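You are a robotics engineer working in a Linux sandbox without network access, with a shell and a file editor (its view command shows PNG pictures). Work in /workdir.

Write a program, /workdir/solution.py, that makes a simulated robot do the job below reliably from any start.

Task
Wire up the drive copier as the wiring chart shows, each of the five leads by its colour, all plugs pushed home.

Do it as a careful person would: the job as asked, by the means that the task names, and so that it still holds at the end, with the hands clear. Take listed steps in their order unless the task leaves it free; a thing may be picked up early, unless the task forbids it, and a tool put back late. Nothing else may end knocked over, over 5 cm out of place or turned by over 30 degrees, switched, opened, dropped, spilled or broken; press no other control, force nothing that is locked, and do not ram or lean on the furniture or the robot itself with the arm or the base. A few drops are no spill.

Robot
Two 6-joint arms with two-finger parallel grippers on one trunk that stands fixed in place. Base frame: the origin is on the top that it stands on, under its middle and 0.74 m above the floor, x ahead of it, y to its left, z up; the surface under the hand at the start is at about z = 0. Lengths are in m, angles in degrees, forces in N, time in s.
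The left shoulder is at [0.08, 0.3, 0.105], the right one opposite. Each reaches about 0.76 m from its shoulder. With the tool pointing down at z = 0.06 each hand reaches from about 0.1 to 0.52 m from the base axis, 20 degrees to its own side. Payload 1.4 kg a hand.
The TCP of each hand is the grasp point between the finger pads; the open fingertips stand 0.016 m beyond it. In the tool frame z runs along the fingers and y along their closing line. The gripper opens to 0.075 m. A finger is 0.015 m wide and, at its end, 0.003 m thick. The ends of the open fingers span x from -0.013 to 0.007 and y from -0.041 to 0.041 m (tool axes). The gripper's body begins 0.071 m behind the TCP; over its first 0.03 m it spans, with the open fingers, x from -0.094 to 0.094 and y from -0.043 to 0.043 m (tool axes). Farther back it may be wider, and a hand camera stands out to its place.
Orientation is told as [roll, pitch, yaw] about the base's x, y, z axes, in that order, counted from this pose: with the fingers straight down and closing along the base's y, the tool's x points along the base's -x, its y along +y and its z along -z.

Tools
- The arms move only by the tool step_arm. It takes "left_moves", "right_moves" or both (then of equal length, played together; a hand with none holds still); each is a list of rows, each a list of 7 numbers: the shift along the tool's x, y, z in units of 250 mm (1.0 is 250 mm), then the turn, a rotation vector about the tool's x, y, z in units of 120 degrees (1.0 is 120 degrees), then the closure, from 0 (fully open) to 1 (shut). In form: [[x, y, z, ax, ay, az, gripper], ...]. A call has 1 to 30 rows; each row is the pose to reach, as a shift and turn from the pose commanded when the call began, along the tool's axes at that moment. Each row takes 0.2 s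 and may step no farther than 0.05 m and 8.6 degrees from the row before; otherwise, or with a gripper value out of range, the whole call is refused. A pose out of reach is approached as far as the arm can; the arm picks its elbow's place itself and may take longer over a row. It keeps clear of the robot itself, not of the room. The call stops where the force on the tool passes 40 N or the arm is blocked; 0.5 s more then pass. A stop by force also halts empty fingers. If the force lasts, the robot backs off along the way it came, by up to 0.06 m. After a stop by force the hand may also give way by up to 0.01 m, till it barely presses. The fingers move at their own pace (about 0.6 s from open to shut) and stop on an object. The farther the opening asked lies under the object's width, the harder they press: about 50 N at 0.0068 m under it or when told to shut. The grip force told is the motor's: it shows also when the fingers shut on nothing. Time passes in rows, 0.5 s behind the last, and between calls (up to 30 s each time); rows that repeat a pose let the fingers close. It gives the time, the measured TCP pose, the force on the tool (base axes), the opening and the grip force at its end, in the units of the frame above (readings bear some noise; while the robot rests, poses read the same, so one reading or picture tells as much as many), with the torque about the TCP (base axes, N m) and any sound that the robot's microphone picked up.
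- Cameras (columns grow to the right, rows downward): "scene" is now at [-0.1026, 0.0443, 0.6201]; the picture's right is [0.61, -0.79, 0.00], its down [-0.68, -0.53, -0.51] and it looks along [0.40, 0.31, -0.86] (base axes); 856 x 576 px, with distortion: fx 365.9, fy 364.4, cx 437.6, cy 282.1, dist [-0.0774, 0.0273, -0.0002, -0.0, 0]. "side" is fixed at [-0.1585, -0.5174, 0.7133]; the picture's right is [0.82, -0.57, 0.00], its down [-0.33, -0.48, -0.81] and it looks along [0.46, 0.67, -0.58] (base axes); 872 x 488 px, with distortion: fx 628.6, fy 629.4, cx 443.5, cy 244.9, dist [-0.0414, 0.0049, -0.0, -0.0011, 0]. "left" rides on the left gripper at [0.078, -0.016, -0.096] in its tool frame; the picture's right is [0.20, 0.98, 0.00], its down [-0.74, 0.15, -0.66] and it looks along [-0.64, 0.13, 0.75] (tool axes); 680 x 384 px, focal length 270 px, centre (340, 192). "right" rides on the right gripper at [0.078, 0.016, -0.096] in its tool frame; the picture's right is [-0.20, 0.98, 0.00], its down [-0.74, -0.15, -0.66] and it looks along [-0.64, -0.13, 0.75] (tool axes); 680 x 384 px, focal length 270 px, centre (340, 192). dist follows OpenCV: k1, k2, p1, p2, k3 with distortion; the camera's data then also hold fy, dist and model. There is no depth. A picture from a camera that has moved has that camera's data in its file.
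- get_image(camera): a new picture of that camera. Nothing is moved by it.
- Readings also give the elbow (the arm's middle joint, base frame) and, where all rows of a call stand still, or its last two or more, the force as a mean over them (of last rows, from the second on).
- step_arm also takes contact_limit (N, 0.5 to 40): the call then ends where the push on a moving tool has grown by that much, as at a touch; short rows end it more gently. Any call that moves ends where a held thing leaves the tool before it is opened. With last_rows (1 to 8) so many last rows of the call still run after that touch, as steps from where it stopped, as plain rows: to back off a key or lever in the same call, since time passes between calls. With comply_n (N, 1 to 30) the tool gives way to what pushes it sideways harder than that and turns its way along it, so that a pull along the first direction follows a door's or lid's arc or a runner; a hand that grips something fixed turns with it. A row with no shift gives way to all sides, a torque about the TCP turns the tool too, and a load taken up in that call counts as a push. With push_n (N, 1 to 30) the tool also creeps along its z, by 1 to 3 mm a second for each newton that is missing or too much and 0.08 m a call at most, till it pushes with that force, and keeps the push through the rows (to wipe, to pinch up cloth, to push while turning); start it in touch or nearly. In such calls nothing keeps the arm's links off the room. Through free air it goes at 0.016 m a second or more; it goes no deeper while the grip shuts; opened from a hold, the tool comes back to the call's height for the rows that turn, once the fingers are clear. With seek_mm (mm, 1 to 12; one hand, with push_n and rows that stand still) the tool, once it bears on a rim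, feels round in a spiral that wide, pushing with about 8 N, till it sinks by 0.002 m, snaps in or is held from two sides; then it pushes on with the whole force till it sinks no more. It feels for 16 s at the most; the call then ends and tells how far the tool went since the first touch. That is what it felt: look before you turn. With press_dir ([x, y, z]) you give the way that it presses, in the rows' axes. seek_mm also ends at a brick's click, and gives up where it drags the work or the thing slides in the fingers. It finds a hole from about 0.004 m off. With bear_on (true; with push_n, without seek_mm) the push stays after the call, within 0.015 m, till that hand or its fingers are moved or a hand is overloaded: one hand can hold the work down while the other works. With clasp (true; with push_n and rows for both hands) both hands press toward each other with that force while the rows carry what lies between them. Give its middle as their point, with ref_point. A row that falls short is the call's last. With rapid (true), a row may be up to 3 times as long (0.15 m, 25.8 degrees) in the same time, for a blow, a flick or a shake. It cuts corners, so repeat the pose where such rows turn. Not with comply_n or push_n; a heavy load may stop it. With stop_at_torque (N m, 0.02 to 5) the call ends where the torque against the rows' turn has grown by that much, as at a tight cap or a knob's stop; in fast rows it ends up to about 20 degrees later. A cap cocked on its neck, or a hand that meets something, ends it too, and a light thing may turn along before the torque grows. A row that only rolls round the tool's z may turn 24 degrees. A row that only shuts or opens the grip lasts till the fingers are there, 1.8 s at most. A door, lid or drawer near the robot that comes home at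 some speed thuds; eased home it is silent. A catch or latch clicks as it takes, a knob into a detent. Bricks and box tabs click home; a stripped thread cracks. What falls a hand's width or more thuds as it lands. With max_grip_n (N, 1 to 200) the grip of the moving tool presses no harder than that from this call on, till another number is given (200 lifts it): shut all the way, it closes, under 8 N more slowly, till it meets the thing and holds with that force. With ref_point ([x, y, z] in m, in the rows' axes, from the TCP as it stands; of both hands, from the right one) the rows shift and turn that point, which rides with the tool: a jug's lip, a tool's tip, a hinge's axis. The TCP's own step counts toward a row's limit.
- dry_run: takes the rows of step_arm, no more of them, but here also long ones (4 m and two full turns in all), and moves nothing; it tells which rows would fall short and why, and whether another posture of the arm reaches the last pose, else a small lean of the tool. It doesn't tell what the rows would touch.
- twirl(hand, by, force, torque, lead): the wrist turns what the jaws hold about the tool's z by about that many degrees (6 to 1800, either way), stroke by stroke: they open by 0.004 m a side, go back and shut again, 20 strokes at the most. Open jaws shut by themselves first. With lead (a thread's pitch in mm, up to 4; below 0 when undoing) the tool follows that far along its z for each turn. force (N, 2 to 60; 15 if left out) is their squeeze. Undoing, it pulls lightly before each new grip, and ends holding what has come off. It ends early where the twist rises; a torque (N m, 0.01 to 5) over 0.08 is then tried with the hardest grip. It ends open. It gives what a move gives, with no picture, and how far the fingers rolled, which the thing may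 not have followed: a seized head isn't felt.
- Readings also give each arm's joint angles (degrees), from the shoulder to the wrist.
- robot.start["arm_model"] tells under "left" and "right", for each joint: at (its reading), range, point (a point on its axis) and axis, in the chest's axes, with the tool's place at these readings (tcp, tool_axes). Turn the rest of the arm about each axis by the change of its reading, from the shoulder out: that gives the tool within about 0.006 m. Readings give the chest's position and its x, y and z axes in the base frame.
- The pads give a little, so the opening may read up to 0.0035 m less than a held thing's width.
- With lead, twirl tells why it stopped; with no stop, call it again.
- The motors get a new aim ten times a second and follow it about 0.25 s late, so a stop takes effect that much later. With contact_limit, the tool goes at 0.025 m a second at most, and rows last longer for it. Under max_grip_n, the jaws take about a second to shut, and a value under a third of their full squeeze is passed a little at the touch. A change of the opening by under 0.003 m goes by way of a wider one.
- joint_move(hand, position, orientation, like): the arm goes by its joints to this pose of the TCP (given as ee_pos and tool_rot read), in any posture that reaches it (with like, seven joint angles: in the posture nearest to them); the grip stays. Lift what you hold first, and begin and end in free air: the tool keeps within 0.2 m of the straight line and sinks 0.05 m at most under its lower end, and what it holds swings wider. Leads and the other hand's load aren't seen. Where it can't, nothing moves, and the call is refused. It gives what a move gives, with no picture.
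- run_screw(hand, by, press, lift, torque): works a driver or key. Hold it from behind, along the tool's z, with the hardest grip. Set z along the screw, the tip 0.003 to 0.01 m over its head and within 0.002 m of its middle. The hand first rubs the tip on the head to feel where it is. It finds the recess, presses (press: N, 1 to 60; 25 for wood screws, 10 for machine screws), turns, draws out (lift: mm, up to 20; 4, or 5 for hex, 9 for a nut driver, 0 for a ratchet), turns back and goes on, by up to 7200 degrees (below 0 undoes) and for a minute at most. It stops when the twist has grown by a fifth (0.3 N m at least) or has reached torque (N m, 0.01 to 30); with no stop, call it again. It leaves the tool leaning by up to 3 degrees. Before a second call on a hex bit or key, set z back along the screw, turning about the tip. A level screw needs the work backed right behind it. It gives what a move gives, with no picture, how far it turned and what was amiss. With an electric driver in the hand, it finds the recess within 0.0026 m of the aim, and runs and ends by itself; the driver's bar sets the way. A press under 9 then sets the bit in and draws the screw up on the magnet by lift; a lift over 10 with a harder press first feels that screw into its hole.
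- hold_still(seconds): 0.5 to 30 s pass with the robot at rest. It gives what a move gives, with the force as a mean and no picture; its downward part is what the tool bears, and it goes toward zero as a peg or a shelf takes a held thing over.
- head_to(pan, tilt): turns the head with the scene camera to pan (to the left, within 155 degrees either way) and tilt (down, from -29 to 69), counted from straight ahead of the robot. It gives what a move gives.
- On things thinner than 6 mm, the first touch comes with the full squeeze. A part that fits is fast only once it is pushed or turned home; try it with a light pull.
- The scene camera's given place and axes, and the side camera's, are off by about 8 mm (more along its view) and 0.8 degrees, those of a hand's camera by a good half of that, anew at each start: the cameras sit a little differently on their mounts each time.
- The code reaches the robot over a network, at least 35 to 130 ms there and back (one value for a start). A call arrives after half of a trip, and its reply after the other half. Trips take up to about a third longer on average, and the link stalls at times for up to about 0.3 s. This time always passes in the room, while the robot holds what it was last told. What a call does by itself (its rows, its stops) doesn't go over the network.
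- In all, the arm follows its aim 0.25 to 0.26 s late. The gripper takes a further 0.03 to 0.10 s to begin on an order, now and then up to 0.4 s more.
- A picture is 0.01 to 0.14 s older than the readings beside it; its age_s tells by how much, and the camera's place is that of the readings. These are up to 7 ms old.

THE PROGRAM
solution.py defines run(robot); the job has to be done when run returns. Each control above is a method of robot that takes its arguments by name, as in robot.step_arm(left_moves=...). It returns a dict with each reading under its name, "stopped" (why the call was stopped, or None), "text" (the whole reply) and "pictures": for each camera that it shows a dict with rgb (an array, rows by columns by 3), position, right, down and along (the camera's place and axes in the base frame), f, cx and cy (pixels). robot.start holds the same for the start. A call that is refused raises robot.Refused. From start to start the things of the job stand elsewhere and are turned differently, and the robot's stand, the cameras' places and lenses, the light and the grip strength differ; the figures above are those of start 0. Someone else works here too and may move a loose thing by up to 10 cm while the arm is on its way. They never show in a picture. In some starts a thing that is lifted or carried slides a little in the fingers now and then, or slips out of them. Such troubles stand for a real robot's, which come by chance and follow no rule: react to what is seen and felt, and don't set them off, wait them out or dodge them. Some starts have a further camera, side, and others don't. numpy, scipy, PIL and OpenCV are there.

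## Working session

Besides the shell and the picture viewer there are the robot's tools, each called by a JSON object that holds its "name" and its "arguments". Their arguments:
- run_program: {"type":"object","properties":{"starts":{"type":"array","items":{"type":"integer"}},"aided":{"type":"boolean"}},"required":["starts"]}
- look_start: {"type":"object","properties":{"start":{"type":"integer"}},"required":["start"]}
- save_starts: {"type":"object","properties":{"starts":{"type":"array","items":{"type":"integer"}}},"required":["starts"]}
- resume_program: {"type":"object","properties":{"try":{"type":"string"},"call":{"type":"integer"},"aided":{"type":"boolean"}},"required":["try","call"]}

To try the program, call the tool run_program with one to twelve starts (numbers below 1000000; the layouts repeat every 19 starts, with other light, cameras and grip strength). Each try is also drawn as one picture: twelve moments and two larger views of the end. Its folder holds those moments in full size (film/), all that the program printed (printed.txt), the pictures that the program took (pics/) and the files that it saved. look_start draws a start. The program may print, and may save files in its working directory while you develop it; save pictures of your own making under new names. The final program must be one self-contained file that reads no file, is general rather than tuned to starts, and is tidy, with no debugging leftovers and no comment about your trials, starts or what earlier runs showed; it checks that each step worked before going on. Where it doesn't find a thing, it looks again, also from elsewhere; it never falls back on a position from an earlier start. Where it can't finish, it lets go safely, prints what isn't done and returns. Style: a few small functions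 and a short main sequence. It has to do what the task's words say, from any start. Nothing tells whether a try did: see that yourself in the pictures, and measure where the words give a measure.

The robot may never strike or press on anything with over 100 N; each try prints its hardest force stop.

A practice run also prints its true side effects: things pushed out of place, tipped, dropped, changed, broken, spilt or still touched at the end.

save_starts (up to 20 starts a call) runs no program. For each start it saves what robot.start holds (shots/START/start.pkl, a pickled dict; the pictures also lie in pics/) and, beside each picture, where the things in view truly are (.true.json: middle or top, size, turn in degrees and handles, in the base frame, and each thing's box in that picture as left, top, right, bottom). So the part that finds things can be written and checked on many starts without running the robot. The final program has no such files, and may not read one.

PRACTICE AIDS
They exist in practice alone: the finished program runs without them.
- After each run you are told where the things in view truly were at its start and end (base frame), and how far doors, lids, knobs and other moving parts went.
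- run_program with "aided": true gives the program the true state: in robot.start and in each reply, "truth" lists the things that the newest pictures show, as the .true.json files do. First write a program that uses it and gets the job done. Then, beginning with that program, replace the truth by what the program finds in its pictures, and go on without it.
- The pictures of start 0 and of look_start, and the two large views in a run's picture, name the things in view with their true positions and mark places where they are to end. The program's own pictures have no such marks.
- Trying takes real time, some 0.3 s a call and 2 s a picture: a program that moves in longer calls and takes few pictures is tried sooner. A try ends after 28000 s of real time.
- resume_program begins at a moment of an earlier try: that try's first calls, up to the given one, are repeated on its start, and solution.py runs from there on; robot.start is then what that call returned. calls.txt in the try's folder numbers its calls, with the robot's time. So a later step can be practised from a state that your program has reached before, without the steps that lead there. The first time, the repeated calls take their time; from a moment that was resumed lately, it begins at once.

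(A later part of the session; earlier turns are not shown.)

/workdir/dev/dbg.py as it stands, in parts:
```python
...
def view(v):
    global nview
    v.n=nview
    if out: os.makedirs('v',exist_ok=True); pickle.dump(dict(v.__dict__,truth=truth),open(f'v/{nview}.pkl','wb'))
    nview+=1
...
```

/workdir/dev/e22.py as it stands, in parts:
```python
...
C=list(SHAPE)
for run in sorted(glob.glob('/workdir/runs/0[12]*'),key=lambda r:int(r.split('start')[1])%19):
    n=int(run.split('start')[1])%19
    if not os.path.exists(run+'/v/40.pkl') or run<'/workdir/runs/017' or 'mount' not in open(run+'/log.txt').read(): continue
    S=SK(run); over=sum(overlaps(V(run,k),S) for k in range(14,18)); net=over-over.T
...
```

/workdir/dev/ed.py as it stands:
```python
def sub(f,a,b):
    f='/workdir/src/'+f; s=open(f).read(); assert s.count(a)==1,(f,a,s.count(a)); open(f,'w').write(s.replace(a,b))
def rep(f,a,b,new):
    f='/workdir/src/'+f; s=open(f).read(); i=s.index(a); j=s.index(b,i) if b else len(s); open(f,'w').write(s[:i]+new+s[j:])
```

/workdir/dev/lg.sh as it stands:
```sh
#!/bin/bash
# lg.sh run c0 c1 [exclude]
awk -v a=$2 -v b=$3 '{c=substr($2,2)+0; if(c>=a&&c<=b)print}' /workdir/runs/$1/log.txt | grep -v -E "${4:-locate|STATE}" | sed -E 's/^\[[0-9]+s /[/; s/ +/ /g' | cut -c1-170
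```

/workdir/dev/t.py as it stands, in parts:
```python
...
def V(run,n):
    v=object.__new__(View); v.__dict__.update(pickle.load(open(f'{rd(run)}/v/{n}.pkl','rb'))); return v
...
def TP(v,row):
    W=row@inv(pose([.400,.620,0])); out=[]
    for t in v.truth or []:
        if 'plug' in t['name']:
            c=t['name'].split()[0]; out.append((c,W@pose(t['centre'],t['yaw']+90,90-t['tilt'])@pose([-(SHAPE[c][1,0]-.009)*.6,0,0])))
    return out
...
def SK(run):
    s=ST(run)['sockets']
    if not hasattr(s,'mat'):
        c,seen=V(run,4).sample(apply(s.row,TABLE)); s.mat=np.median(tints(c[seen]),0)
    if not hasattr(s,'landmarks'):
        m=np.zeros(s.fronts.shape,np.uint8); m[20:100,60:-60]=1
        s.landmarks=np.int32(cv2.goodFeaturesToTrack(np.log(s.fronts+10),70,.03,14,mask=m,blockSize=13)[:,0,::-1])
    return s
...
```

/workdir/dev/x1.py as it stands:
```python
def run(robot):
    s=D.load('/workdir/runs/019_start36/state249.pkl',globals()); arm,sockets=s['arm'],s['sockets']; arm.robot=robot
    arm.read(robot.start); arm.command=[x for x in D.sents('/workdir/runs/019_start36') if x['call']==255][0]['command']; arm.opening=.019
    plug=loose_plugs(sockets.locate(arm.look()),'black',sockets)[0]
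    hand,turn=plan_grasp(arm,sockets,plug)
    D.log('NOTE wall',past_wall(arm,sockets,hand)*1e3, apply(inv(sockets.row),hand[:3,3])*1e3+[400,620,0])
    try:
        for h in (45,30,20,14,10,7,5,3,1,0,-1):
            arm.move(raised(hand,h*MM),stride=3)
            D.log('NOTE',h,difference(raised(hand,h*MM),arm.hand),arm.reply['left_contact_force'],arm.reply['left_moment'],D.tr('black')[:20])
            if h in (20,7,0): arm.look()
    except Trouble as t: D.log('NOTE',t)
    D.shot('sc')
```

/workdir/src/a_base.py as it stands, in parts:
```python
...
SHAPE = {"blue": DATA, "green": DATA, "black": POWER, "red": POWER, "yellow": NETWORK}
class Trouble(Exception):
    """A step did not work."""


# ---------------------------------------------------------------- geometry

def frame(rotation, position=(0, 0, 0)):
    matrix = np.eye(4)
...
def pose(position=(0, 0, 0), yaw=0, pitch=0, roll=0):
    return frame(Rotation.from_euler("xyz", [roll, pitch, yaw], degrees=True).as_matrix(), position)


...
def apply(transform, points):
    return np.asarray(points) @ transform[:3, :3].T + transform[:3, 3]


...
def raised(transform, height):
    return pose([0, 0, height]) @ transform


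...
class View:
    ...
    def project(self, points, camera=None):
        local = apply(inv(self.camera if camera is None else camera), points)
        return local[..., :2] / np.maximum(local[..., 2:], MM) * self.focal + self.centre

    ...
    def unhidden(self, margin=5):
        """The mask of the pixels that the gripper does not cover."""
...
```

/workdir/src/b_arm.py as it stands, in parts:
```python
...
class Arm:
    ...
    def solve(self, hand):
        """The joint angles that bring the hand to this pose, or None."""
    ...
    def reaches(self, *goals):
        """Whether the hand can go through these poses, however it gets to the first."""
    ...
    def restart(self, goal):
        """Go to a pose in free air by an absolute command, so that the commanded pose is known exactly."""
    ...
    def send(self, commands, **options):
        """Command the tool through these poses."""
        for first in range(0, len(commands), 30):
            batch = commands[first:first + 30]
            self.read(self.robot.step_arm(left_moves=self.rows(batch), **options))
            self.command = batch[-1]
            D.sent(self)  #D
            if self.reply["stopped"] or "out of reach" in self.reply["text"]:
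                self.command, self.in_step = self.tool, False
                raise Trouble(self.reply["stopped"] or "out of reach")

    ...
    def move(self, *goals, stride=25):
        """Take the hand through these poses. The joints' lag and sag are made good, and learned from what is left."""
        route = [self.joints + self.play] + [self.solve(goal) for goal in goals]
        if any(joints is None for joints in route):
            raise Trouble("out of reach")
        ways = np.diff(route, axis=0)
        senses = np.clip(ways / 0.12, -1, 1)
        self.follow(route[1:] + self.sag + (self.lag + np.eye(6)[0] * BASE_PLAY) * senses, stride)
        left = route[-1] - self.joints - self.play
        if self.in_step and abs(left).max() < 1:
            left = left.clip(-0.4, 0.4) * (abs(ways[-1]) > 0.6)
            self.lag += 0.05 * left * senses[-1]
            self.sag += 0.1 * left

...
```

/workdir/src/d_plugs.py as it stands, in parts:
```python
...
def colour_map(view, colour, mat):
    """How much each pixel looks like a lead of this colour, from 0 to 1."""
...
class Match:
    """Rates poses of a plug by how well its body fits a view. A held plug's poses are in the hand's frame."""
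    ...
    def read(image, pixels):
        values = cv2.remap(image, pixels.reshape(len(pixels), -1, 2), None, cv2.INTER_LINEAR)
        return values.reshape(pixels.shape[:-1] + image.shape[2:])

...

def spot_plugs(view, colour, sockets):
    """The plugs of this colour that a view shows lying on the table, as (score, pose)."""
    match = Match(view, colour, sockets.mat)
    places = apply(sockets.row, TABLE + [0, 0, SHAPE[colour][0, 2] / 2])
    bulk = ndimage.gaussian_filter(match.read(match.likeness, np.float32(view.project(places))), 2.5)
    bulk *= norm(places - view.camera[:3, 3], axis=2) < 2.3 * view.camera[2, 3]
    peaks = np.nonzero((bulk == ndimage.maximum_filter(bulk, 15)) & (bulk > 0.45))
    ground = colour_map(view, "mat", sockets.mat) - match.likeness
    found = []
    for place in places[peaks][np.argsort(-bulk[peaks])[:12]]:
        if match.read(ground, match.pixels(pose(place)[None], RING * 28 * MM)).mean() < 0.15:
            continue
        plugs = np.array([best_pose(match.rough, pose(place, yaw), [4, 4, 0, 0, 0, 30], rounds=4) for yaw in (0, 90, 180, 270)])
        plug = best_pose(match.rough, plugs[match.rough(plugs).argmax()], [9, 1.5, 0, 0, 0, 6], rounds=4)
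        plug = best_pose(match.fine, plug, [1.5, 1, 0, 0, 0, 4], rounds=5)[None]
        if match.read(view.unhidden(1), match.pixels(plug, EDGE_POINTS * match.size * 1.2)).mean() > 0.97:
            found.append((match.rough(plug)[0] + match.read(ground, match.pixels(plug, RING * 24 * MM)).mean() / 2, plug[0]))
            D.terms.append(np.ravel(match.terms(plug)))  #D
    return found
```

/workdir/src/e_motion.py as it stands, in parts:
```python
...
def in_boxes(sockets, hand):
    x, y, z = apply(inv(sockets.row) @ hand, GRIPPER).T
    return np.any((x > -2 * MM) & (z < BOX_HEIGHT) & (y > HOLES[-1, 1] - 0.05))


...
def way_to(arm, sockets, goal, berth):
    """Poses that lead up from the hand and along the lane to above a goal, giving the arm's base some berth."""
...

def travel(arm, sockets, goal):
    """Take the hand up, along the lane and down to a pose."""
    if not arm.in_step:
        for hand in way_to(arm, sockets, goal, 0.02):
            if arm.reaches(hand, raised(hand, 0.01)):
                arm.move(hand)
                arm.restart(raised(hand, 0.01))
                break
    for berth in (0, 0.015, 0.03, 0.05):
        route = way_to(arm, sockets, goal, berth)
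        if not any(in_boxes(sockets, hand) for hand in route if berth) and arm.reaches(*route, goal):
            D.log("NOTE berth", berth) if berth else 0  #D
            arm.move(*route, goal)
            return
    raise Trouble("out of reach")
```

View /workdir/view/a.png

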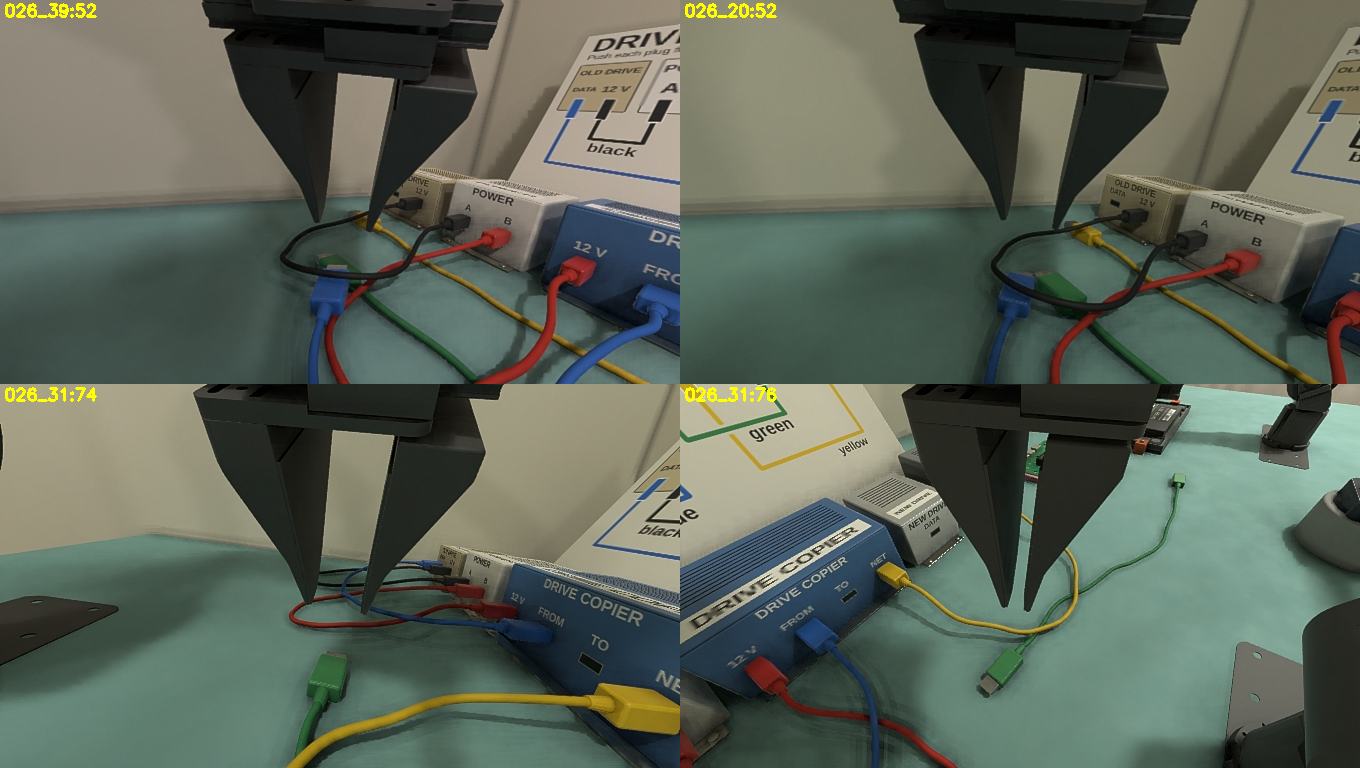

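{"name": "run_program", "arguments": {"starts": [37,40,41,42,45,47,49,51,52,53,54,55], "aided": true}}

```text
start 37: the program ran to its end; ended at 445 s after 383 calls; force stops 0; side effects: none; picture: runs/027_start37/film.png
truly, at the start (base frame, m): yellow network lead middle [0.33, 0.389, 0.003]; yellow network plug middle [0.337, 0.586, 0.007], turned -2.0 degrees; yellow network plug middle [0.323, 0.191, 0.007], turned 178.0 degrees; red power lead middle [0.292, 0.449, 0.003]; red power plug middle [0.3, 0.647, 0.006], turned -3.0 degrees; red power plug middle [0.282, 0.253, 0.006], turned 178.0 degrees; green data lead middle [0.272, 0.354, 0.003]; green data plug middle [0.27, 0.551, 0.005], turned 1.0 degrees; green data plug middle [0.277, 0.157, 0.005], turned -178.0 degrees; black power lead middle [0.212, 0.433, 0.003]; black power plug middle [0.2, 0.63, 0.006], turned 3.0 degrees; black power plug middle [0.223, 0.237, 0.006], turned -177.0 degrees; blue data lead middle [0.178, 0.372, 0.003]; blue data plug middle [0.187, 0.568, 0.005], turned -3.0 degrees; blue data plug middle [0.167, 0.175, 0.005], turned 177.0 degrees; knurled board screw middle [0.336, -0.272, 0.02], turned -90.0 degrees
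truly, at the end (base frame, m): yellow network lead middle [0.286, 0.247, 0.013]; yellow network plug middle [0.388, 0.321, 0.026], turned -90.0 degrees; yellow network plug middle [0.388, 0.171, 0.026], turned -90.0 degrees; red power lead middle [0.281, 0.453, 0.012]; red power plug middle [0.385, 0.489, 0.026], turned -90.0 degrees; red power plug middle [0.385, 0.435, 0.026], turned -90.0 degrees; green data lead middle [0.281, 0.303, 0.013]; green data plug middle [0.385, 0.359, 0.026], turned -90.0 degrees; green data plug middle [0.385, 0.252, 0.026], turned -90.0 degrees; black power lead middle [0.281, 0.545, 0.012]; black power plug middle [0.385, 0.581, 0.026], turned -90.0 degrees; black power plug middle [0.385, 0.525, 0.026], turned -90.0 degrees; blue data lead middle [0.294, 0.506, 0.017]; blue data plug middle [0.385, 0.618, 0.026], turned -88.0 degrees; blue data plug middle [0.385, 0.397, 0.026], turned -90.0 degrees; knurled board screw middle [0.336, -0.272, 0.02], turned -90.0 degrees

start 40: the program ran to its end; ended at 472 s after 401 calls; force stops 0; side effects: none; picture: runs/027_start40/film.png
truly, at the start (base frame, m): yellow network lead middle [0.344, 0.349, 0.003]; yellow network plug middle [0.359, 0.546, 0.007], turned 4.0 degrees; yellow network plug middle [0.313, 0.155, 0.007], turned 177.0 degrees; red power lead middle [0.333, 0.428, 0.004]; red power plug middle [0.306, 0.623, 0.006], turned 5.0 degrees; red power plug middle [0.346, 0.232, 0.006], turned -180.0 degrees; green data lead middle [0.251, 0.337, 0.003]; green data plug middle [0.246, 0.533, 0.005], turned 2.0 degrees; green data plug middle [0.258, 0.14, 0.005], turned -178.0 degrees; black power lead middle [0.2, 0.434, 0.003]; black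 power plug middle [0.172, 0.63, 0.006], turned 8.0 degrees; black power plug middle [0.228, 0.239, 0.006], turned -172.0 degrees; blue data lead middle [0.177, 0.343, 0.003]; blue data plug middle [0.17, 0.54, 0.005], turned 2.0 degrees; blue data plug middle [0.182, 0.146, 0.005], turned -178.0 degrees; knurled board screw middle [0.336, -0.272, 0.02], turned -90.0 degrees
truly, at the end (base frame, m): yellow network lead middle [0.286, 0.248, 0.012]; yellow network plug middle [0.388, 0.321, 0.026], turned -90.0 degrees; yellow network plug middle [0.388, 0.171, 0.026], turned -90.0 degrees; red power lead middle [0.282, 0.448, 0.013]; red power plug middle [0.385, 0.489, 0.026], turned -90.0 degrees; red power plug middle [0.385, 0.435, 0.026], turned -90.0 degrees; green data lead middle [0.281, 0.303, 0.013]; green data plug middle [0.385, 0.359, 0.026], turned -90.0 degrees; green data plug middle [0.385, 0.252, 0.025], turned -90.0 degrees; black power lead middle [0.28, 0.55, 0.012]; black power plug middle [0.385, 0.581, 0.026], turned -90.0 degrees; black power plug middle [0.385, 0.525, 0.026], turned -90.0 degrees; blue data lead middle [0.294, 0.507, 0.017]; blue data plug middle [0.385, 0.619, 0.026], turned -89.0 degrees; blue data plug middle [0.385, 0.397, 0.026], turned -90.0 degrees; knurled board screw middle [0.336, -0.272, 0.02], turned -90.0 degrees

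start 41: the program ran to its end; ended at 452 s after 400 calls; force stops 0; side effects: none; picture: runs/027_start41/film.png
truly, at the start (base frame, m): yellow network lead middle [0.321, 0.323, 0.003]; yellow network plug middle [0.339, 0.52, 0.007], turned -8.0 degrees; yellow network plug middle [0.317, 0.125, 0.007], turned -179.0 degrees; red power lead middle [0.302, 0.425, 0.003]; red power plug middle [0.317, 0.622, 0.006], turned -4.0 degrees; red power plug middle [0.286, 0.229, 0.006], turned 176.0 degrees; green data lead middle [0.243, 0.387, 0.003]; green data plug middle [0.256, 0.584, 0.005], turned -4.0 degrees; green data plug middle [0.232, 0.19, 0.005], turned 176.0 degrees; black power lead middle [0.198, 0.452, 0.003]; black power plug middle [0.185, 0.649, 0.006], turned 4.0 degrees; black power plug middle [0.21, 0.255, 0.006], turned -176.0 degrees; blue data lead middle [0.147, 0.445, 0.003]; blue data plug middle [0.121, 0.64, 0.005], turned 8.0 degrees; blue data plug middle [0.172, 0.25, 0.005], turned -172.0 degrees; knurled board screw middle [0.336, -0.272, 0.02], turned -90.0 degrees
truly, at the end (base frame, m): yellow network lead middle [0.286, 0.248, 0.013]; yellow network plug middle [0.388, 0.321, 0.026], turned -90.0 degrees; yellow network plug middle [0.388, 0.171, 0.026], turned -90.0 degrees; red power lead middle [0.281, 0.45, 0.013]; red power plug middle [0.385, 0.489, 0.026], turned -90.0 degrees; red power plug middle [0.385, 0.435, 0.026], turned -90.0 degrees; green data lead middle [0.281, 0.303, 0.013]; green data plug middle [0.385, 0.359, 0.026], turned -90.0 degrees; green data plug middle [0.385, 0.252, 0.026], turned -90.0 degrees; black power lead middle [0.281, 0.541, 0.012]; black power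 plug middle [0.385, 0.581, 0.026], turned -90.0 degrees; black power plug middle [0.385, 0.525, 0.026], turned -90.0 degrees; blue data lead middle [0.294, 0.505, 0.017]; blue data plug middle [0.385, 0.618, 0.026], turned -88.0 degrees; blue data plug middle [0.385, 0.397, 0.026], turned -90.0 degrees; knurled board screw middle [0.336, -0.272, 0.02], turned -90.0 degrees

start 42: the program ran to its end; ended at 448 s after 402 calls; force stops 0; side effects: none; picture: runs/027_start42/film.png
truly, at the start (base frame, m): yellow network lead middle [0.338, 0.363, 0.004]; yellow network plug middle [0.316, 0.559, 0.007], turned 0.0 degrees; yellow network plug middle [0.353, 0.168, 0.007], turned -178.0 degrees; red power lead middle [0.329, 0.448, 0.003]; red power plug middle [0.36, 0.638, 0.006], turned 2.0 degrees; red power plug middle [0.301, 0.26, 0.006], turned -172.0 degrees; green data lead middle [0.255, 0.364, 0.003]; green data plug middle [0.245, 0.561, 0.005], turned 3.0 degrees; green data plug middle [0.266, 0.167, 0.005], turned -177.0 degrees; black power lead middle [0.176, 0.44, 0.003]; black power plug middle [0.193, 0.636, 0.006], turned -5.0 degrees; black power plug middle [0.16, 0.243, 0.006], turned 175.0 degrees; blue data lead middle [0.159, 0.325, 0.003]; blue data plug middle [0.164, 0.522, 0.005], turned 1.0 degrees; blue data plug middle [0.144, 0.129, 0.005], turned 175.0 degrees; knurled board screw middle [0.336, -0.272, 0.02], turned -90.0 degrees
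truly, at the end (base frame, m): yellow network lead middle [0.286, 0.247, 0.012]; yellow network plug middle [0.388, 0.321, 0.026], turned -90.0 degrees; yellow network plug middle [0.388, 0.171, 0.026], turned -90.0 degrees; red power lead middle [0.334, 0.42, 0.011]; red power plug middle [0.385, 0.489, 0.026], turned -89.0 degrees; red power plug middle [0.385, 0.435, 0.026], turned -89.0 degrees; green data lead middle [0.281, 0.304, 0.014]; green data plug middle [0.385, 0.359, 0.026], turned -90.0 degrees; green data plug middle [0.385, 0.252, 0.026], turned -90.0 degrees; black power lead middle [0.283, 0.535, 0.012]; black power plug middle [0.385, 0.581, 0.026], turned -90.0 degrees; black power plug middle [0.385, 0.525, 0.026], turned -90.0 degrees; blue data lead middle [0.294, 0.506, 0.017]; blue data plug middle [0.385, 0.618, 0.026], turned -89.0 degrees; blue data plug middle [0.385, 0.397, 0.026], turned -90.0 degrees; knurled board screw middle [0.336, -0.272, 0.02], turned -90.0 degrees

start 45: the program ran to its end; ended at 458 s after 386 calls; force stops 0; side effects: none; picture: runs/027_start45/film.png
truly, at the start (base frame, m): yellow network lead middle [0.33, 0.435, 0.003]; yellow network plug middle [0.322, 0.633, 0.007], turned 2.0 degrees; yellow network plug middle [0.339, 0.237, 0.007], turned -178.0 degrees; red power lead middle [0.295, 0.434, 0.003]; red power plug middle [0.291, 0.631, 0.006], turned -4.0 degrees; red power plug middle [0.317, 0.238, 0.006], turned -174.0 degrees; green data lead middle [0.263, 0.275, 0.003]; green data plug middle [0.262, 0.467, 0.005], turned -21.0 degrees; green data plug middle [0.293, 0.081, 0.005], turned -176.0 degrees; black power lead middle [0.233, 0.454, 0.003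]; black power plug middle [0.249, 0.651, 0.006], turned -4.0 degrees; black power plug middle [0.218, 0.257, 0.006], turned 176.0 degrees; blue data lead middle [0.167, 0.328, 0.003]; blue data plug middle [0.115, 0.518, 0.005], turned 15.0 degrees; blue data plug middle [0.218, 0.138, 0.005], turned -165.0 degrees; knurled board screw middle [0.336, -0.272, 0.02], turned -90.0 degrees
truly, at the end (base frame, m): yellow network lead middle [0.286, 0.248, 0.013]; yellow network plug middle [0.388, 0.321, 0.026], turned -90.0 degrees; yellow network plug middle [0.388, 0.171, 0.026], turned -90.0 degrees; red power lead middle [0.288, 0.44, 0.013]; red power plug middle [0.385, 0.489, 0.026], turned -90.0 degrees; red power plug middle [0.385, 0.435, 0.026], turned -90.0 degrees; green data lead middle [0.281, 0.303, 0.013]; green data plug middle [0.385, 0.359, 0.026], turned -90.0 degrees; green data plug middle [0.385, 0.252, 0.026], turned -90.0 degrees; black power lead middle [0.28, 0.559, 0.012]; black power plug middle [0.385, 0.581, 0.026], turned -90.0 degrees; black power plug middle [0.385, 0.525, 0.026], turned -90.0 degrees; blue data lead middle [0.294, 0.503, 0.017]; blue data plug middle [0.385, 0.618, 0.026], turned -88.0 degrees; blue data plug middle [0.385, 0.397, 0.026], turned -90.0 degrees; knurled board screw middle [0.336, -0.272, 0.02], turned -90.0 degrees

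start 47: the program ran to its end; ended at 630 s after 579 calls; force stops 0; side effects: none; picture: runs/027_start47/film.png
truly, at the start (base frame, m): yellow network lead middle [0.354, 0.456, 0.003]; yellow network plug middle [0.35, 0.654, 0.007], turned 1.0 degrees; yellow network plug middle [0.358, 0.258, 0.007], turned -179.0 degrees; red power lead middle [0.306, 0.382, 0.003]; red power plug middle [0.315, 0.579, 0.006], turned -1.0 degrees; red power plug middle [0.305, 0.185, 0.006], turned 179.0 degrees; green data lead middle [0.299, 0.29, 0.004]; green data plug middle [0.335, 0.482, 0.005], turned -3.0 degrees; green data plug middle [0.251, 0.1, 0.005], turned 171.0 degrees; black power lead middle [0.188, 0.442, 0.003]; black power plug middle [0.144, 0.635, 0.006], turned 13.0 degrees; black power plug middle [0.232, 0.25, 0.006], turned -167.0 degrees; blue data lead middle [0.172, 0.343, 0.003]; blue data plug middle [0.187, 0.539, 0.005], turned -5.0 degrees; blue data plug middle [0.156, 0.146, 0.005], turned 175.0 degrees; knurled board screw middle [0.336, -0.272, 0.02], turned -90.0 degrees
truly, at the end (base frame, m): yellow network lead middle [0.287, 0.252, 0.011]; yellow network plug middle [0.388, 0.321, 0.025], turned -90.0 degrees; yellow network plug middle [0.388, 0.171, 0.026], turned -90.0 degrees; red power lead middle [0.289, 0.435, 0.01]; red power plug middle [0.385, 0.489, 0.026], turned -90.0 degrees; red power plug middle [0.385, 0.435, 0.026], turned -89.0 degrees; green data lead middle [0.281, 0.303, 0.013]; green data plug middle [0.385, 0.359, 0.025], turned -90.0 degrees; green data plug middle [0.385, 0.252, 0.026], turned -90.0 degrees; black power lead middle [0.291, 0.534, 0.016]; black power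 plug middle [0.385, 0.581, 0.025], turned -90.0 degrees; black power plug middle [0.385, 0.525, 0.026], turned -90.0 degrees; blue data lead middle [0.293, 0.509, 0.017]; blue data plug middle [0.385, 0.618, 0.026], turned -88.0 degrees; blue data plug middle [0.385, 0.397, 0.027], turned -90.0 degrees; knurled board screw middle [0.336, -0.272, 0.02], turned -90.0 degrees

start 49: the program ran to its end; ended at 436 s after 381 calls; force stops 0; side effects: none; picture: runs/027_start49/film.png
truly, at the start (base frame, m): yellow network lead middle [0.361, 0.342, 0.003]; yellow network plug middle [0.364, 0.54, 0.007], turned -1.0 degrees; yellow network plug middle [0.358, 0.144, 0.007], turned 179.0 degrees; red power lead middle [0.293, 0.43, 0.003]; red power plug middle [0.302, 0.627, 0.006], turned -3.0 degrees; red power plug middle [0.282, 0.233, 0.006], turned 177.0 degrees; green data lead middle [0.229, 0.275, 0.003]; green data plug middle [0.27, 0.467, 0.005], turned -11.0 degrees; green data plug middle [0.195, 0.082, 0.005], turned 175.0 degrees; black power lead middle [0.223, 0.414, 0.003]; black power plug middle [0.226, 0.612, 0.006], turned -1.0 degrees; black power plug middle [0.226, 0.217, 0.006], turned -175.0 degrees; blue data lead middle [0.15, 0.328, 0.003]; blue data plug middle [0.177, 0.523, 0.005], turned -8.0 degrees; blue data plug middle [0.121, 0.133, 0.005], turned 172.0 degrees; knurled board screw middle [0.336, -0.272, 0.02], turned -90.0 degrees
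truly, at the end (base frame, m): yellow network lead middle [0.286, 0.248, 0.012]; yellow network plug middle [0.388, 0.321, 0.026], turned -90.0 degrees; yellow network plug middle [0.388, 0.171, 0.026], turned -90.0 degrees; red power lead middle [0.281, 0.452, 0.012]; red power plug middle [0.385, 0.489, 0.026], turned -90.0 degrees; red power plug middle [0.385, 0.435, 0.026], turned -90.0 degrees; green data lead middle [0.281, 0.303, 0.013]; green data plug middle [0.385, 0.359, 0.026], turned -90.0 degrees; green data plug middle [0.385, 0.252, 0.026], turned -90.0 degrees; black power lead middle [0.28, 0.557, 0.011]; black power plug middle [0.385, 0.581, 0.025], turned -90.0 degrees; black power plug middle [0.385, 0.525, 0.026], turned -90.0 degrees; blue data lead middle [0.294, 0.506, 0.017]; blue data plug middle [0.385, 0.618, 0.026], turned -88.0 degrees; blue data plug middle [0.385, 0.397, 0.026], turned -90.0 degrees; knurled board screw middle [0.336, -0.272, 0.02], turned -90.0 degrees

start 51: the program ran to its end; ended at 482 s after 403 calls; force stops 0; side effects: none; picture: runs/027_start51/film.png
truly, at the start (base frame, m): yellow network lead middle [0.339, 0.3, 0.003]; yellow network plug middle [0.341, 0.498, 0.007], turned -3.0 degrees; yellow network plug middle [0.344, 0.102, 0.007], turned -178.0 degrees; red power lead middle [0.297, 0.356, 0.003]; red power plug middle [0.289, 0.553, 0.006], turned 2.0 degrees; red power plug middle [0.305, 0.16, 0.006], turned -173.0 degrees; green data lead middle [0.258, 0.326, 0.003]; green data plug middle [0.25, 0.522, 0.005], turned 2.0 degrees; green data plug middle [0.267, 0.129, 0.005], turned -178.0 degrees; black power lead middle [0.323, 0.423, 0.003]; black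 power plug middle [0.338, 0.62, 0.006], turned -4.0 degrees; black power plug middle [0.311, 0.227, 0.006], turned 179.0 degrees; blue data lead middle [0.187, 0.441, 0.003]; blue data plug middle [0.204, 0.637, 0.005], turned -5.0 degrees; blue data plug middle [0.168, 0.245, 0.005], turned 175.0 degrees; knurled board screw middle [0.336, -0.272, 0.02], turned -90.0 degrees
truly, at the end (base frame, m): yellow network lead middle [0.286, 0.247, 0.012]; yellow network plug middle [0.388, 0.321, 0.026], turned -90.0 degrees; yellow network plug middle [0.388, 0.171, 0.026], turned -90.0 degrees; red power lead middle [0.284, 0.437, 0.012]; red power plug middle [0.385, 0.489, 0.026], turned -90.0 degrees; red power plug middle [0.385, 0.435, 0.026], turned -90.0 degrees; green data lead middle [0.281, 0.304, 0.012]; green data plug middle [0.385, 0.359, 0.025], turned -90.0 degrees; green data plug middle [0.385, 0.252, 0.026], turned -90.0 degrees; black power lead middle [0.301, 0.51, 0.011]; black power plug middle [0.385, 0.58, 0.026], turned -87.0 degrees; black power plug middle [0.385, 0.525, 0.026], turned -90.0 degrees; blue data lead middle [0.294, 0.506, 0.015]; blue data plug middle [0.385, 0.618, 0.026], turned -89.0 degrees; blue data plug middle [0.385, 0.397, 0.026], turned -90.0 degrees; knurled board screw middle [0.336, -0.272, 0.02], turned -90.0 degrees

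start 52: the program ran to its end; ended at 447 s after 374 calls; force stops 0; side effects: none; picture: runs/027_start52/film.png
truly, at the start (base frame, m): yellow network lead middle [0.347, 0.344, 0.003]; yellow network plug middle [0.363, 0.541, 0.007], turned 2.0 degrees; yellow network plug middle [0.332, 0.147, 0.007], turned -178.0 degrees; red power lead middle [0.337, 0.421, 0.003]; red power plug middle [0.325, 0.617, 0.006], turned 6.0 degrees; red power plug middle [0.362, 0.229, 0.006], turned -160.0 degrees; green data lead middle [0.243, 0.315, 0.003]; green data plug middle [0.24, 0.512, 0.005], turned 1.0 degrees; green data plug middle [0.246, 0.118, 0.005], turned 178.0 degrees; black power lead middle [0.252, 0.439, 0.004]; black power plug middle [0.271, 0.635, 0.006], turned -4.0 degrees; black power plug middle [0.212, 0.247, 0.006], turned 162.0 degrees; blue data lead middle [0.149, 0.346, 0.003]; blue data plug middle [0.18, 0.54, 0.005], turned -9.0 degrees; blue data plug middle [0.116, 0.152, 0.005], turned 171.0 degrees; knurled board screw middle [0.336, -0.272, 0.02], turned -90.0 degrees
truly, at the end (base frame, m): yellow network lead middle [0.286, 0.247, 0.012]; yellow network plug middle [0.388, 0.321, 0.026], turned -90.0 degrees; yellow network plug middle [0.388, 0.171, 0.026], turned -90.0 degrees; red power lead middle [0.284, 0.444, 0.012]; red power plug middle [0.385, 0.489, 0.026], turned -90.0 degrees; red power plug middle [0.385, 0.435, 0.026], turned -90.0 degrees; green data lead middle [0.281, 0.303, 0.012]; green data plug middle [0.385, 0.359, 0.026], turned -90.0 degrees; green data plug middle [0.385, 0.252, 0.025], turned -90.0 degrees; black power lead middle [0.28, 0.554, 0.012]; black power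 plug middle [0.385, 0.581, 0.026], turned -90.0 degrees; black power plug middle [0.385, 0.525, 0.026], turned -90.0 degrees; blue data lead middle [0.294, 0.506, 0.017]; blue data plug middle [0.385, 0.618, 0.026], turned -88.0 degrees; blue data plug middle [0.385, 0.397, 0.026], turned -90.0 degrees; knurled board screw middle [0.336, -0.272, 0.02], turned -90.0 degrees

start 53: the program ran to its end; ended at 443 s after 385 calls; force stops 0; side effects: none; picture: runs/027_start53/film.png
truly, at the start (base frame, m): yellow network lead middle [0.328, 0.356, 0.003]; yellow network plug middle [0.342, 0.554, 0.007], turned -4.0 degrees; yellow network plug middle [0.315, 0.159, 0.007], turned 176.0 degrees; red power lead middle [0.294, 0.442, 0.003]; red power plug middle [0.29, 0.64, 0.006], turned 1.0 degrees; red power plug middle [0.295, 0.245, 0.006], turned -179.0 degrees; green data lead middle [0.246, 0.278, 0.003]; green data plug middle [0.255, 0.474, 0.005], turned -2.0 degrees; green data plug middle [0.239, 0.081, 0.005], turned 178.0 degrees; black power lead middle [0.219, 0.398, 0.003]; black power plug middle [0.22, 0.595, 0.006], turned 0.0 degrees; black power plug middle [0.217, 0.201, 0.006], turned 180.0 degrees; blue data lead middle [0.158, 0.295, 0.003]; blue data plug middle [0.131, 0.49, 0.005], turned 8.0 degrees; blue data plug middle [0.183, 0.1, 0.005], turned -172.0 degrees; knurled board screw middle [0.336, -0.272, 0.02], turned -90.0 degrees
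truly, at the end (base frame, m): yellow network lead middle [0.286, 0.247, 0.012]; yellow network plug middle [0.388, 0.321, 0.026], turned -90.0 degrees; yellow network plug middle [0.388, 0.171, 0.026], turned -90.0 degrees; red power lead middle [0.281, 0.452, 0.012]; red power plug middle [0.385, 0.489, 0.026], turned -90.0 degrees; red power plug middle [0.385, 0.435, 0.026], turned -90.0 degrees; green data lead middle [0.281, 0.303, 0.013]; green data plug middle [0.385, 0.359, 0.026], turned -90.0 degrees; green data plug middle [0.385, 0.252, 0.026], turned -90.0 degrees; black power lead middle [0.28, 0.559, 0.011]; black power plug middle [0.385, 0.581, 0.026], turned -90.0 degrees; black power plug middle [0.385, 0.525, 0.025], turned -90.0 degrees; blue data lead middle [0.294, 0.506, 0.016]; blue data plug middle [0.385, 0.618, 0.025], turned -89.0 degrees; blue data plug middle [0.385, 0.397, 0.026], turned -90.0 degrees; knurled board screw middle [0.336, -0.272, 0.02], turned -90.0 degrees

start 54: the program ran to its end; ended at 428 s after 371 calls; force stops 0; side effects: none; picture: runs/027_start54/film.png
truly, at the start (base frame, m): yellow network lead middle [0.339, 0.43, 0.003]; yellow network plug middle [0.349, 0.628, 0.007], turned -1.0 degrees; yellow network plug middle [0.303, 0.238, 0.007], turned 162.0 degrees; red power lead middle [0.354, 0.313, 0.003]; red power plug middle [0.365, 0.51, 0.006], turned -4.0 degrees; red power plug middle [0.339, 0.116, 0.006], turned 176.0 degrees; green data lead middle [0.27, 0.36, 0.003]; green data plug middle [0.256, 0.556, 0.007], turned 5.0 degrees; green data plug middle [0.287, 0.164, 0.005], turned -174.0 degrees; black power lead middle [0.241, 0.437, 0.003]; black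 power plug middle [0.254, 0.634, 0.006], turned -6.0 degrees; black power plug middle [0.231, 0.24, 0.006], turned 177.0 degrees; blue data lead middle [0.188, 0.314, 0.003]; blue data plug middle [0.192, 0.511, 0.005], turned -1.0 degrees; blue data plug middle [0.182, 0.117, 0.005], turned 179.0 degrees; knurled board screw middle [0.336, -0.272, 0.02], turned -90.0 degrees
truly, at the end (base frame, m): yellow network lead middle [0.286, 0.247, 0.013]; yellow network plug middle [0.388, 0.321, 0.026], turned -90.0 degrees; yellow network plug middle [0.388, 0.171, 0.026], turned -90.0 degrees; red power lead middle [0.289, 0.433, 0.013]; red power plug middle [0.385, 0.489, 0.026], turned -90.0 degrees; red power plug middle [0.385, 0.435, 0.026], turned -90.0 degrees; green data lead middle [0.281, 0.304, 0.013]; green data plug middle [0.385, 0.359, 0.026], turned -90.0 degrees; green data plug middle [0.385, 0.252, 0.026], turned -90.0 degrees; black power lead middle [0.284, 0.532, 0.012]; black power plug middle [0.385, 0.581, 0.026], turned -90.0 degrees; black power plug middle [0.385, 0.525, 0.025], turned -90.0 degrees; blue data lead middle [0.294, 0.503, 0.017]; blue data plug middle [0.385, 0.618, 0.026], turned -88.0 degrees; blue data plug middle [0.385, 0.397, 0.026], turned -90.0 degrees; knurled board screw middle [0.336, -0.272, 0.02], turned -90.0 degrees

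start 55: the program ran to its end; ended at 458 s after 389 calls; force stops 0; side effects: none; picture: runs/027_start55/film.png
truly, at the start (base frame, m): yellow network lead middle [0.348, 0.416, 0.003]; yellow network plug middle [0.345, 0.614, 0.007], turned 1.0 degrees; yellow network plug middle [0.35, 0.218, 0.007], turned -179.0 degrees; red power lead middle [0.333, 0.323, 0.003]; red power plug middle [0.315, 0.519, 0.006], turned 9.0 degrees; red power plug middle [0.333, 0.126, 0.006], turned 179.0 degrees; green data lead middle [0.233, 0.366, 0.003]; green data plug middle [0.243, 0.562, 0.005], turned -3.0 degrees; green data plug middle [0.224, 0.169, 0.005], turned 176.0 degrees; black power lead middle [0.193, 0.435, 0.003]; black power plug middle [0.17, 0.631, 0.006], turned 7.0 degrees; black power plug middle [0.217, 0.24, 0.006], turned -173.0 degrees; blue data lead middle [0.168, 0.27, 0.003]; blue data plug middle [0.211, 0.462, 0.005], turned -15.0 degrees; blue data plug middle [0.134, 0.076, 0.005], turned 170.0 degrees; knurled board screw middle [0.336, -0.272, 0.02], turned -90.0 degrees
truly, at the end (base frame, m): yellow network lead middle [0.286, 0.248, 0.012]; yellow network plug middle [0.388, 0.321, 0.026], turned -90.0 degrees; yellow network plug middle [0.388, 0.171, 0.026], turned -90.0 degrees; red power lead middle [0.285, 0.438, 0.012]; red power plug middle [0.385, 0.489, 0.026], turned -90.0 degrees; red power plug middle [0.385, 0.435, 0.026], turned -90.0 degrees; green data lead middle [0.281, 0.304, 0.013]; green data plug middle [0.385, 0.359, 0.026], turned -90.0 degrees; green data plug middle [0.385, 0.252, 0.026], turned -90.0 degrees; black power lead middle [0.3, 0.565, 0.011]; black power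 plug middle [0.385, 0.581, 0.026], turned -89.0 degrees; black power plug middle [0.385, 0.525, 0.026], turned -90.0 degrees; blue data lead middle [0.294, 0.512, 0.017]; blue data plug middle [0.385, 0.618, 0.026], turned -88.0 degrees; blue data plug middle [0.385, 0.397, 0.026], turned -90.0 degrees; knurled board screw middle [0.336, -0.272, 0.02], turned -90.0 degrees
```

```bash
cd /workdir && python3 dev/sum.py '027*'
```

```text
027_start37 441s c381  |3:GapH |4:GapH |1:GapH |2:GapH |5:GaapH |0:GapH |8:GD |9:GapH |7:GapH |6:GapH |8:GapH [0,0,0,0,0,0,0,0,0,0]
   c160 v42 NOTE berth 0.015
027_start40 468s c399  |3:GapH |4:GaaapH |1:GaaphpaaphpaapH |2:GapH |5:GaapH |0:GaapH |8:GD |9:GaapH |7:GaaapH |6:GaapapH |8:GapH [0,0,0,0,0,0,0,0,0,0]
027_start41 448s c398  |3:GapH |4:GapH |1:GaapH |2:GapH |0:GaapH |5:GDGapH |8:GD |9:GaaphpapH |7:GapH |6:GapH |8:GapH [0,0,0,0,0,0,0,0,0,0]
027_start42 444s c400  |3:GaapH |4:GapH |1:GapH |2:GDGapH |5:GapapH |0:GapH |8:GD |9:GapH |7:GapH |6:GaapH |8:GapH [0,0,0,0,0,0,0,0,0,0]
027_start45 454s c384  |3:GapH |4:GapH |1:GapH |2:GapH |5:GaapapH |0:GapH |8:GD |9:GapH |7:GaapH |6:GapH |8:GapapH [0,0,0,0,0,0,0,0,0,0]
027_start47 626s c577  |3:GapH |4:GapH |1:GapH |2:GapH |5:! |5:! |5:! |5:! |5:! |0:GapH |8:GD |9:GaapapH |7:GaapH |6:GapH |8:GapH |5:GD! |5:GapapH [0,0,0,0,0,0,0,0,0,0]
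   c165 v43 NOTE berth 0.015
   c166 v43 ["row 15 (row 15: the arm would meet the robot's body; short by 0.007 m and 9"]
   5 c166 v43 out of reach
   c183 v45 NOTE berth 0.015
   c184 v45 ["row 14 (row 14: the arm would meet the robot's body; short by 0.003 m and 3"]
   5 c184 v45 out of reach
   c201 v47 NOTE berth 0.015
   c202 v47 ["row 14 (row 14: the arm would meet the robot's body; short by 0.003 m and 3"]
   ... 8 more
027_start49 433s c379  |3:GaapH |4:GapH |1:GapH |2:GapH |5:GaapH |0:GaaapH |8:GD |9:GaapH |7:GapH |6:GapH |8:GaapH [0,0,0,0,0,0,0,0,0,0]
027_start51 478s c401  |1:GapH |2:GapapH |3:GapH |4:GaapH |0:GaapH |5:GDGapH |8:GD |9:GapH |7:GapH |6:GapH |8:GapH [0,0,0,0,0,0,0,0,0,0]
   c325 v75 NOTE berth 0.015
027_start52 443s c372  |3:GapH |4:GapH |1:GapH |2:GapH |5:GapH |0:GapH |8:GD |9:GapH |7:GapH |6:GapH |8:GapH [0,0,0,0,0,0,0,0,0,0]
027_start53 439s c383  |3:GapH |4:GapH |1:GapH |2:GapH |5:GaapH |0:GaaapH |8:GD |9:GapH |7:GaapH |6:GapH |8:GapapH [0,0,0,0,0,0,0,0,0,0]
027_start54 425s c369  |3:GapH |4:GapH |1:GapH |2:GapH |5:GapH |0:GapH |8:GD |9:GapH |7:GapH |6:GapH |8:GapH [0,0,0,0,0,0,0,0,0,0]
027_start55 454s c387  |3:GapH |4:GaapH |1:GaaapH |2:! |2:GapH |5:GaapH |0:GapH |8:GD |9:GapH |7:GapH |6:GapH |8:GapH [0,0,0,0,0,0,0,0,0,0]
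   2 c143 v36 the plug is out of reach
```

```bash
cd /workdir; dev/lg.sh 027_start47 156 168 | head -14; sed -n '/^161 /,/^166 /p' runs/027_start47/replies.txt | cut -c1-330; dev/lg.sh 027_start47 440 540 'locate|STATE|inspect|held|appr|press'| head -30; dev/lg.sh 027_start55 120 160 | head -24; sed -n '/^136 /,/^143 /p' runs/027_start55/replies.txt | cut -c1-230
```

```text
[c157 v43] spot blue [(2.48, 163.0, 171.0, 5.0, -102), (1.49, 226.0, 523.0, 5.0, -78), (2.26, 208.0, 556.0, 5.0, 132)]
[c162 v43] grasp 0 0 -20
[c165 v43] NOTE berth 0.015
[c166 v43] !! ["left hand out of reach, approached as far as the arm can: row 15 (row 15: the arm would meet the robot's body; short by 0.007 m and 9.0 degrees)"]
[c166 v43] TROUBLE out of reach
161 189.2 dry_run {'left_moves': 7} None None None None None None ["left hand would fall short: row 3, 4, 5, 6, 7 (row 3: the arm would meet the robot's body; short by 0.011 m and 15.0 degrees; no clear posture reaches the last pose from here; it does with the tool turned by [-2.0, 11.0, -9.0] degrees about the base axes)"]
162 189.2 dry_run {'left_moves': 7} None None None None None None ['every row is in reach']
163 189.2 dry_run {'left_moves': 7} None None None None None None ['every row is in reach']
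164 189.2 dry_run {'left_moves': 15} None None None None None None ["left hand would fall short: row 10, 11, 12, 13, 14, 15 (row 10: the arm would meet the robot's body; short by 0.002 m and 6.0 degrees; another posture of the arm reaches the last pose)"]
165 189.2 dry_run {'left_moves': 15} None None None None None None ['every row is in reach']
166 193.8 step_arm {'left_moves': 22} [0.1759, 0.1566, 0.0892] [-2.7, -26.2, -67.1] [-0.2, -0.8, 0.1] 0.0285 0.0 [44.8, -33.8, 0.0, 137.3, 52.9, 77.9, -20.3] ["left hand out of reach, approached as far as the arm can: row 15 (row 15: the arm would meet the robot's body; short by 0.007 m and 9.0 degrees)"]
[c453 v99] ========= 5 blue [0.36 0.42 0.49 0.54 0.42 0.37] [ 0.02 -0.02 -0.09 -0.14 -0.06 -0.1 ]
[c456 v100] spot blue [(2.41, 191.0, 318.0, 5.0, -101)]
[c457 v100] grasp 0 18 0
[c461 v101] spot blue [(2.25, 193.0, 312.0, 5.0, -99)]
[c462 v101] grasp 0 18 0
[c464 v101] at [-0.54 1.06 0.64 0.49 0.18 -0.04] (385,618,26|-88,91,h11) (193,314,5|168,90,h10)
[c465 v101] gripped 0.9
[c472 v102] set down [344.14 285.62 6. ] -38.8398 11.6687
[c478 v102] grasp 0 0 0
[c482 v103] spot blue []
[c482 v103] TROUBLE the plug is no longer there
[c485 v104] ========= 5 blue [0.36 0.42 0.49 0.53 0.42 0.38] [ 0.02 -0.03 -0.1 -0.15 -0.06 -0.08]
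[c488 v105] spot blue [(1.58, 304.0, 382.0, 5.0, -73)]
[c491 v106] spot blue []
[c494 v107] spot blue [(1.95, 326.0, 307.0, 5.0, -75)]
[c497 v108] spot blue []
[c500 v109] spot blue [(2.3, 324.0, 306.0, 5.0, -66)]
[c503 v110] spot blue [(2.06, 325.0, 305.0, 5.0, -68), (1.34, 282.0, 492.0, 5.0, -108), (1.31, 319.0, 590.0, 5.0, 45)]
[c506 v111] spot blue [(2.36, 326.0, 308.0, 5.0, -74)]
[c509 v112] spot blue [(2.41, 325.0, 305.0, 5.0, -69)]
[c512 v113] spot blue [(2.27, 326.0, 306.0, 5.0, -70), (1.61, 272.0, 496.0, 5.0, 99)]
[c515 v114] spot blue [(1.93, 394.0, 643.0, 5.0, 0), (1.46, 276.0, 556.0, 5.0, -103)]
[c518 v115] spot blue [(1.98, 395.0, 635.0, 5.0, -1), (1.66, 285.0, 578.0, 5.0, 64)]
[c519 v115] grasp 0 0 0
[c523 v116] spot blue [(2.19, 323.0, 305.0, 5.0, -64)]
[c524 v116] grasp 0 0 0
[c526 v116] at [ 0.42 1.11 0.28 0.22 -0.17 -0.14] (385,618,26|-87,90,h10) (324,307,7|-153,82,h16)
[c527 v116] gripped 1.1
[c535 v118] hold [-2.14 -0.25 2.94 -0. 8.2 0. ] (385,618,26|-88,90,h10) (350,397,28|-91,82,h17)
[c121 v35] ========= 2 black [0.24 0.49 0.58 0.42 0.37 0.32] [-0.06 0.03 -0.24 0.1 -0.08 -0.02]
[c124 v36] spot black [(1.8, 88.0, 216.0, 6.0, -90), (1.8, 211.0, 279.0, 6.0, -83)]
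[c143 v36] TROUBLE the plug is out of reach
[c146 v37] inspect 2 [-4.16 0.45 0.1 42.18 0.73 -2.46] [0.28] [0.86]
[c146 v37] ========= 2 black [0.24 0.49 0.58 0.42 0.37 0.32] [-0.06 0.03 -0.24 0.1 -0.08 -0.02]
[c149 v38] spot black [(1.75, 88.0, 216.0, 6.0, -91), (1.81, 210.0, 279.0, 6.0, -83)]
[c150 v38] grasp 0 0 0
[c154 v39] spot black [(2.2, 212.0, 277.0, 6.0, -82)]
[c155 v39] grasp 0 0 0
[c158 v39] at [ 0.19 -1.32 -0.52 -0.42 -0.03 -0.02] (212,278,6|-172,90,h12)
[c159 v39] gripped 1.2
136 157.2 dry_run {'left_moves': 7} None None None None None None ["left hand would fall short: row 4, 5, 6, 7 (row 4: the arm would meet the robot's body; short by 0.021 m and 17.0 degrees; no clear posture reaches the last pose 
137 157.2 dry_run {'left_moves': 7} None None None None None None ["left hand would fall short: row 3, 4, 5, 6, 7 (row 3: the arm would meet the robot's body; short by 0.014 m and 14.0 degrees; no clear posture reaches the last po
138 157.2 dry_run {'left_moves': 7} None None None None None None ["left hand would fall short: row 4, 5, 6, 7 (row 4: the arm would meet the robot's body; short by 0.026 m and 27.0 degrees; no clear posture reaches the last pose 
139 157.2 dry_run {'left_moves': 7} None None None None None None ["left hand would fall short: row 4, 5, 6, 7 (row 4: the arm would meet the robot's body; short by 0.026 m and 24.0 degrees; no clear posture reaches the last pose 
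140 157.2 dry_run {'left_moves': 7} None None None None None None ["left hand would fall short: row 4, 5, 6, 7 (row 4: the arm would meet the robot's body; short by 0.026 m and 31.0 degrees; no clear posture reaches the last pose 
141 157.2 dry_run {'left_moves': 7} None None None None None None ["left hand would fall short: row 4, 5, 6, 7 (row 4: the arm would meet the robot's body; short by 0.026 m and 20.0 degrees; no clear posture reaches the last pose 
142 157.2 dry_run {'left_moves': 7} None None None None None None ["left hand would fall short: row 3, 4, 5, 6, 7 (row 3: the arm would meet the robot's body; short by 0.006 m and 6.0 degrees; no clear posture reaches the last pos
143 157.2 dry_run {'left_moves': 7} None None None None None None ["left hand would fall short: row 3, 4, 5, 6, 7 (row 3: the arm would meet the robot's body; short by 0.004 m and 2.0 degrees; no clear posture reaches the last pos
```

```bash
cd /workdir/dev; python3 - <<'E'
from ed import *
sub('a_base.py','''    """A step did not work."""
''','''    """A step did not work."""


class OutOfReach(Trouble):
    """The arm cannot get to a pose."""
''')
sub('b_arm.py','''raise Trouble(self.reply["stopped"] or "out of reach")''','''raise Trouble(self.reply["stopped"]) if self.reply["stopped"] else OutOfReach("the arm fell short")''')
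sub('b_arm.py','''            raise Trouble("out of reach")
        ways''','''            raise OutOfReach("a pose is out of reach")
        ways''')
sub('b_arm.py','''            raise Trouble("out of reach")
        axes''','''            raise OutOfReach("the socket is out of reach")
        axes''')
rep('e_motion.py','def travel',None,'''def regain_step(arm, sockets, goal):
    """After a stop, get into free air on the way to a goal, and restart the arm there."""
    for hand in way_to(arm, sockets, goal, 0.02):
        if arm.reaches(hand, raised(hand, 0.01)):
            arm.move(hand)
            arm.restart(raised(hand, 0.01))
            return


def travel(arm, sockets, goal):
    """Take the hand up, along the lane and down to a pose."""
    for berth in (0, 0.015, 0.03, 0.05):
        with suppress(OutOfReach):
            if not arm.in_step:
                regain_step(arm, sockets, goal)
            route = way_to(arm, sockets, goal, berth)
            if not any(in_boxes(sockets, hand) for hand in route if berth) and arm.reaches(*route, goal):
                D.log("NOTE berth", berth) if berth else 0  #D
                arm.move(*route, goal)
                return
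    raise OutOfReach("there is no way to a pose")


''')
sub('d_plugs.py','''def spot_plugs''','''def exposure(views, sockets, colour, point, way):
    """How much of a lead's width shows where it is most hidden, near a point through which it runs this way."""
    strip = point + np.linspace(-0.12, 0.12, 48)[:, None, None] * way + np.linspace(-0.02, 0.02, 40)[:, None] * sockets.row[:3, 0]
    widths = np.max([Match.read(colour_map(view, colour, sockets.mat) * view.unhidden(),
                                np.float32(view.project(strip * [1, 1, 0.5]))).sum(1) for view in views], 0)
    return widths.min() / (np.median(widths) + 0.1)


def spot_plugs''')
E
python3 build.py; cat > e23.py <<'E'
from t import *
import re
os.environ['QUIET']='1'
for run in sorted(glob.glob('/workdir/runs/0[12]*'),key=lambda r:int(r.split('start')[1])%19):
    n=int(run.split('start')[1])%19
    if not os.path.exists(run+'/v/40.pkl') or run<'/workdir/runs/019' or 'mount' not in open(run+'/log.txt').read(): continue
    S=SK(run); txt=open(run+'/log.txt').read().split('=====')[0]; last=int(re.findall(r' v(\d+)\] spot',txt)[-1]); views=[V(run,k) for k in range(14,last+1)]
    T=TP(views[0],S.row); P={c:np.array([p[:3,3] for k,p in T if k==c]) for c in SHAPE}; o=[]
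    for c,l in re.findall(r'spot (\w+) (.*)',txt):
        for s,x,y,z,h in eval(l):
            if s>1.75 and x<385 and norm(P[c]-apply(S.row,[x/1e3-.4,y/1e3-.62,.006]),axis=1).min()>.015: o.append(('FALSE',c,s,x,y))
    C=[c for c in SHAPE if len(P[c])==2]
    for a in C:
        for b in C[:C.index(a)]:
            wa,wb=P[a][1]-P[a][0],P[b][1]-P[b][0]; sh=np.linalg.solve(np.c_[wa,-wb][:2],(P[b][0]-P[a][0])[:2])
            if np.all(abs(sh-.5)<.5):
                p=P[a][0]+sh[0]*wa; o.append((a[:3],round(float(exposure(views,S,a,p,wa)),2),b[:3],round(float(exposure(views,S,b,p,wb)),2),sh.round(2).tolist()))
    if o or len(views)!=4: print(n,run[-11:],len(views),*o)
E
python3 e23.py | tr -d "'"
```

```text
Traceback (most recent call last):
  File "/workdir/dev/e23.py", line 10, in <module>
    for s,x,y,z,h in eval(l):
        ^^^^^^^^^
ValueError: not enough values to unpack (expected 5, got 4)
```

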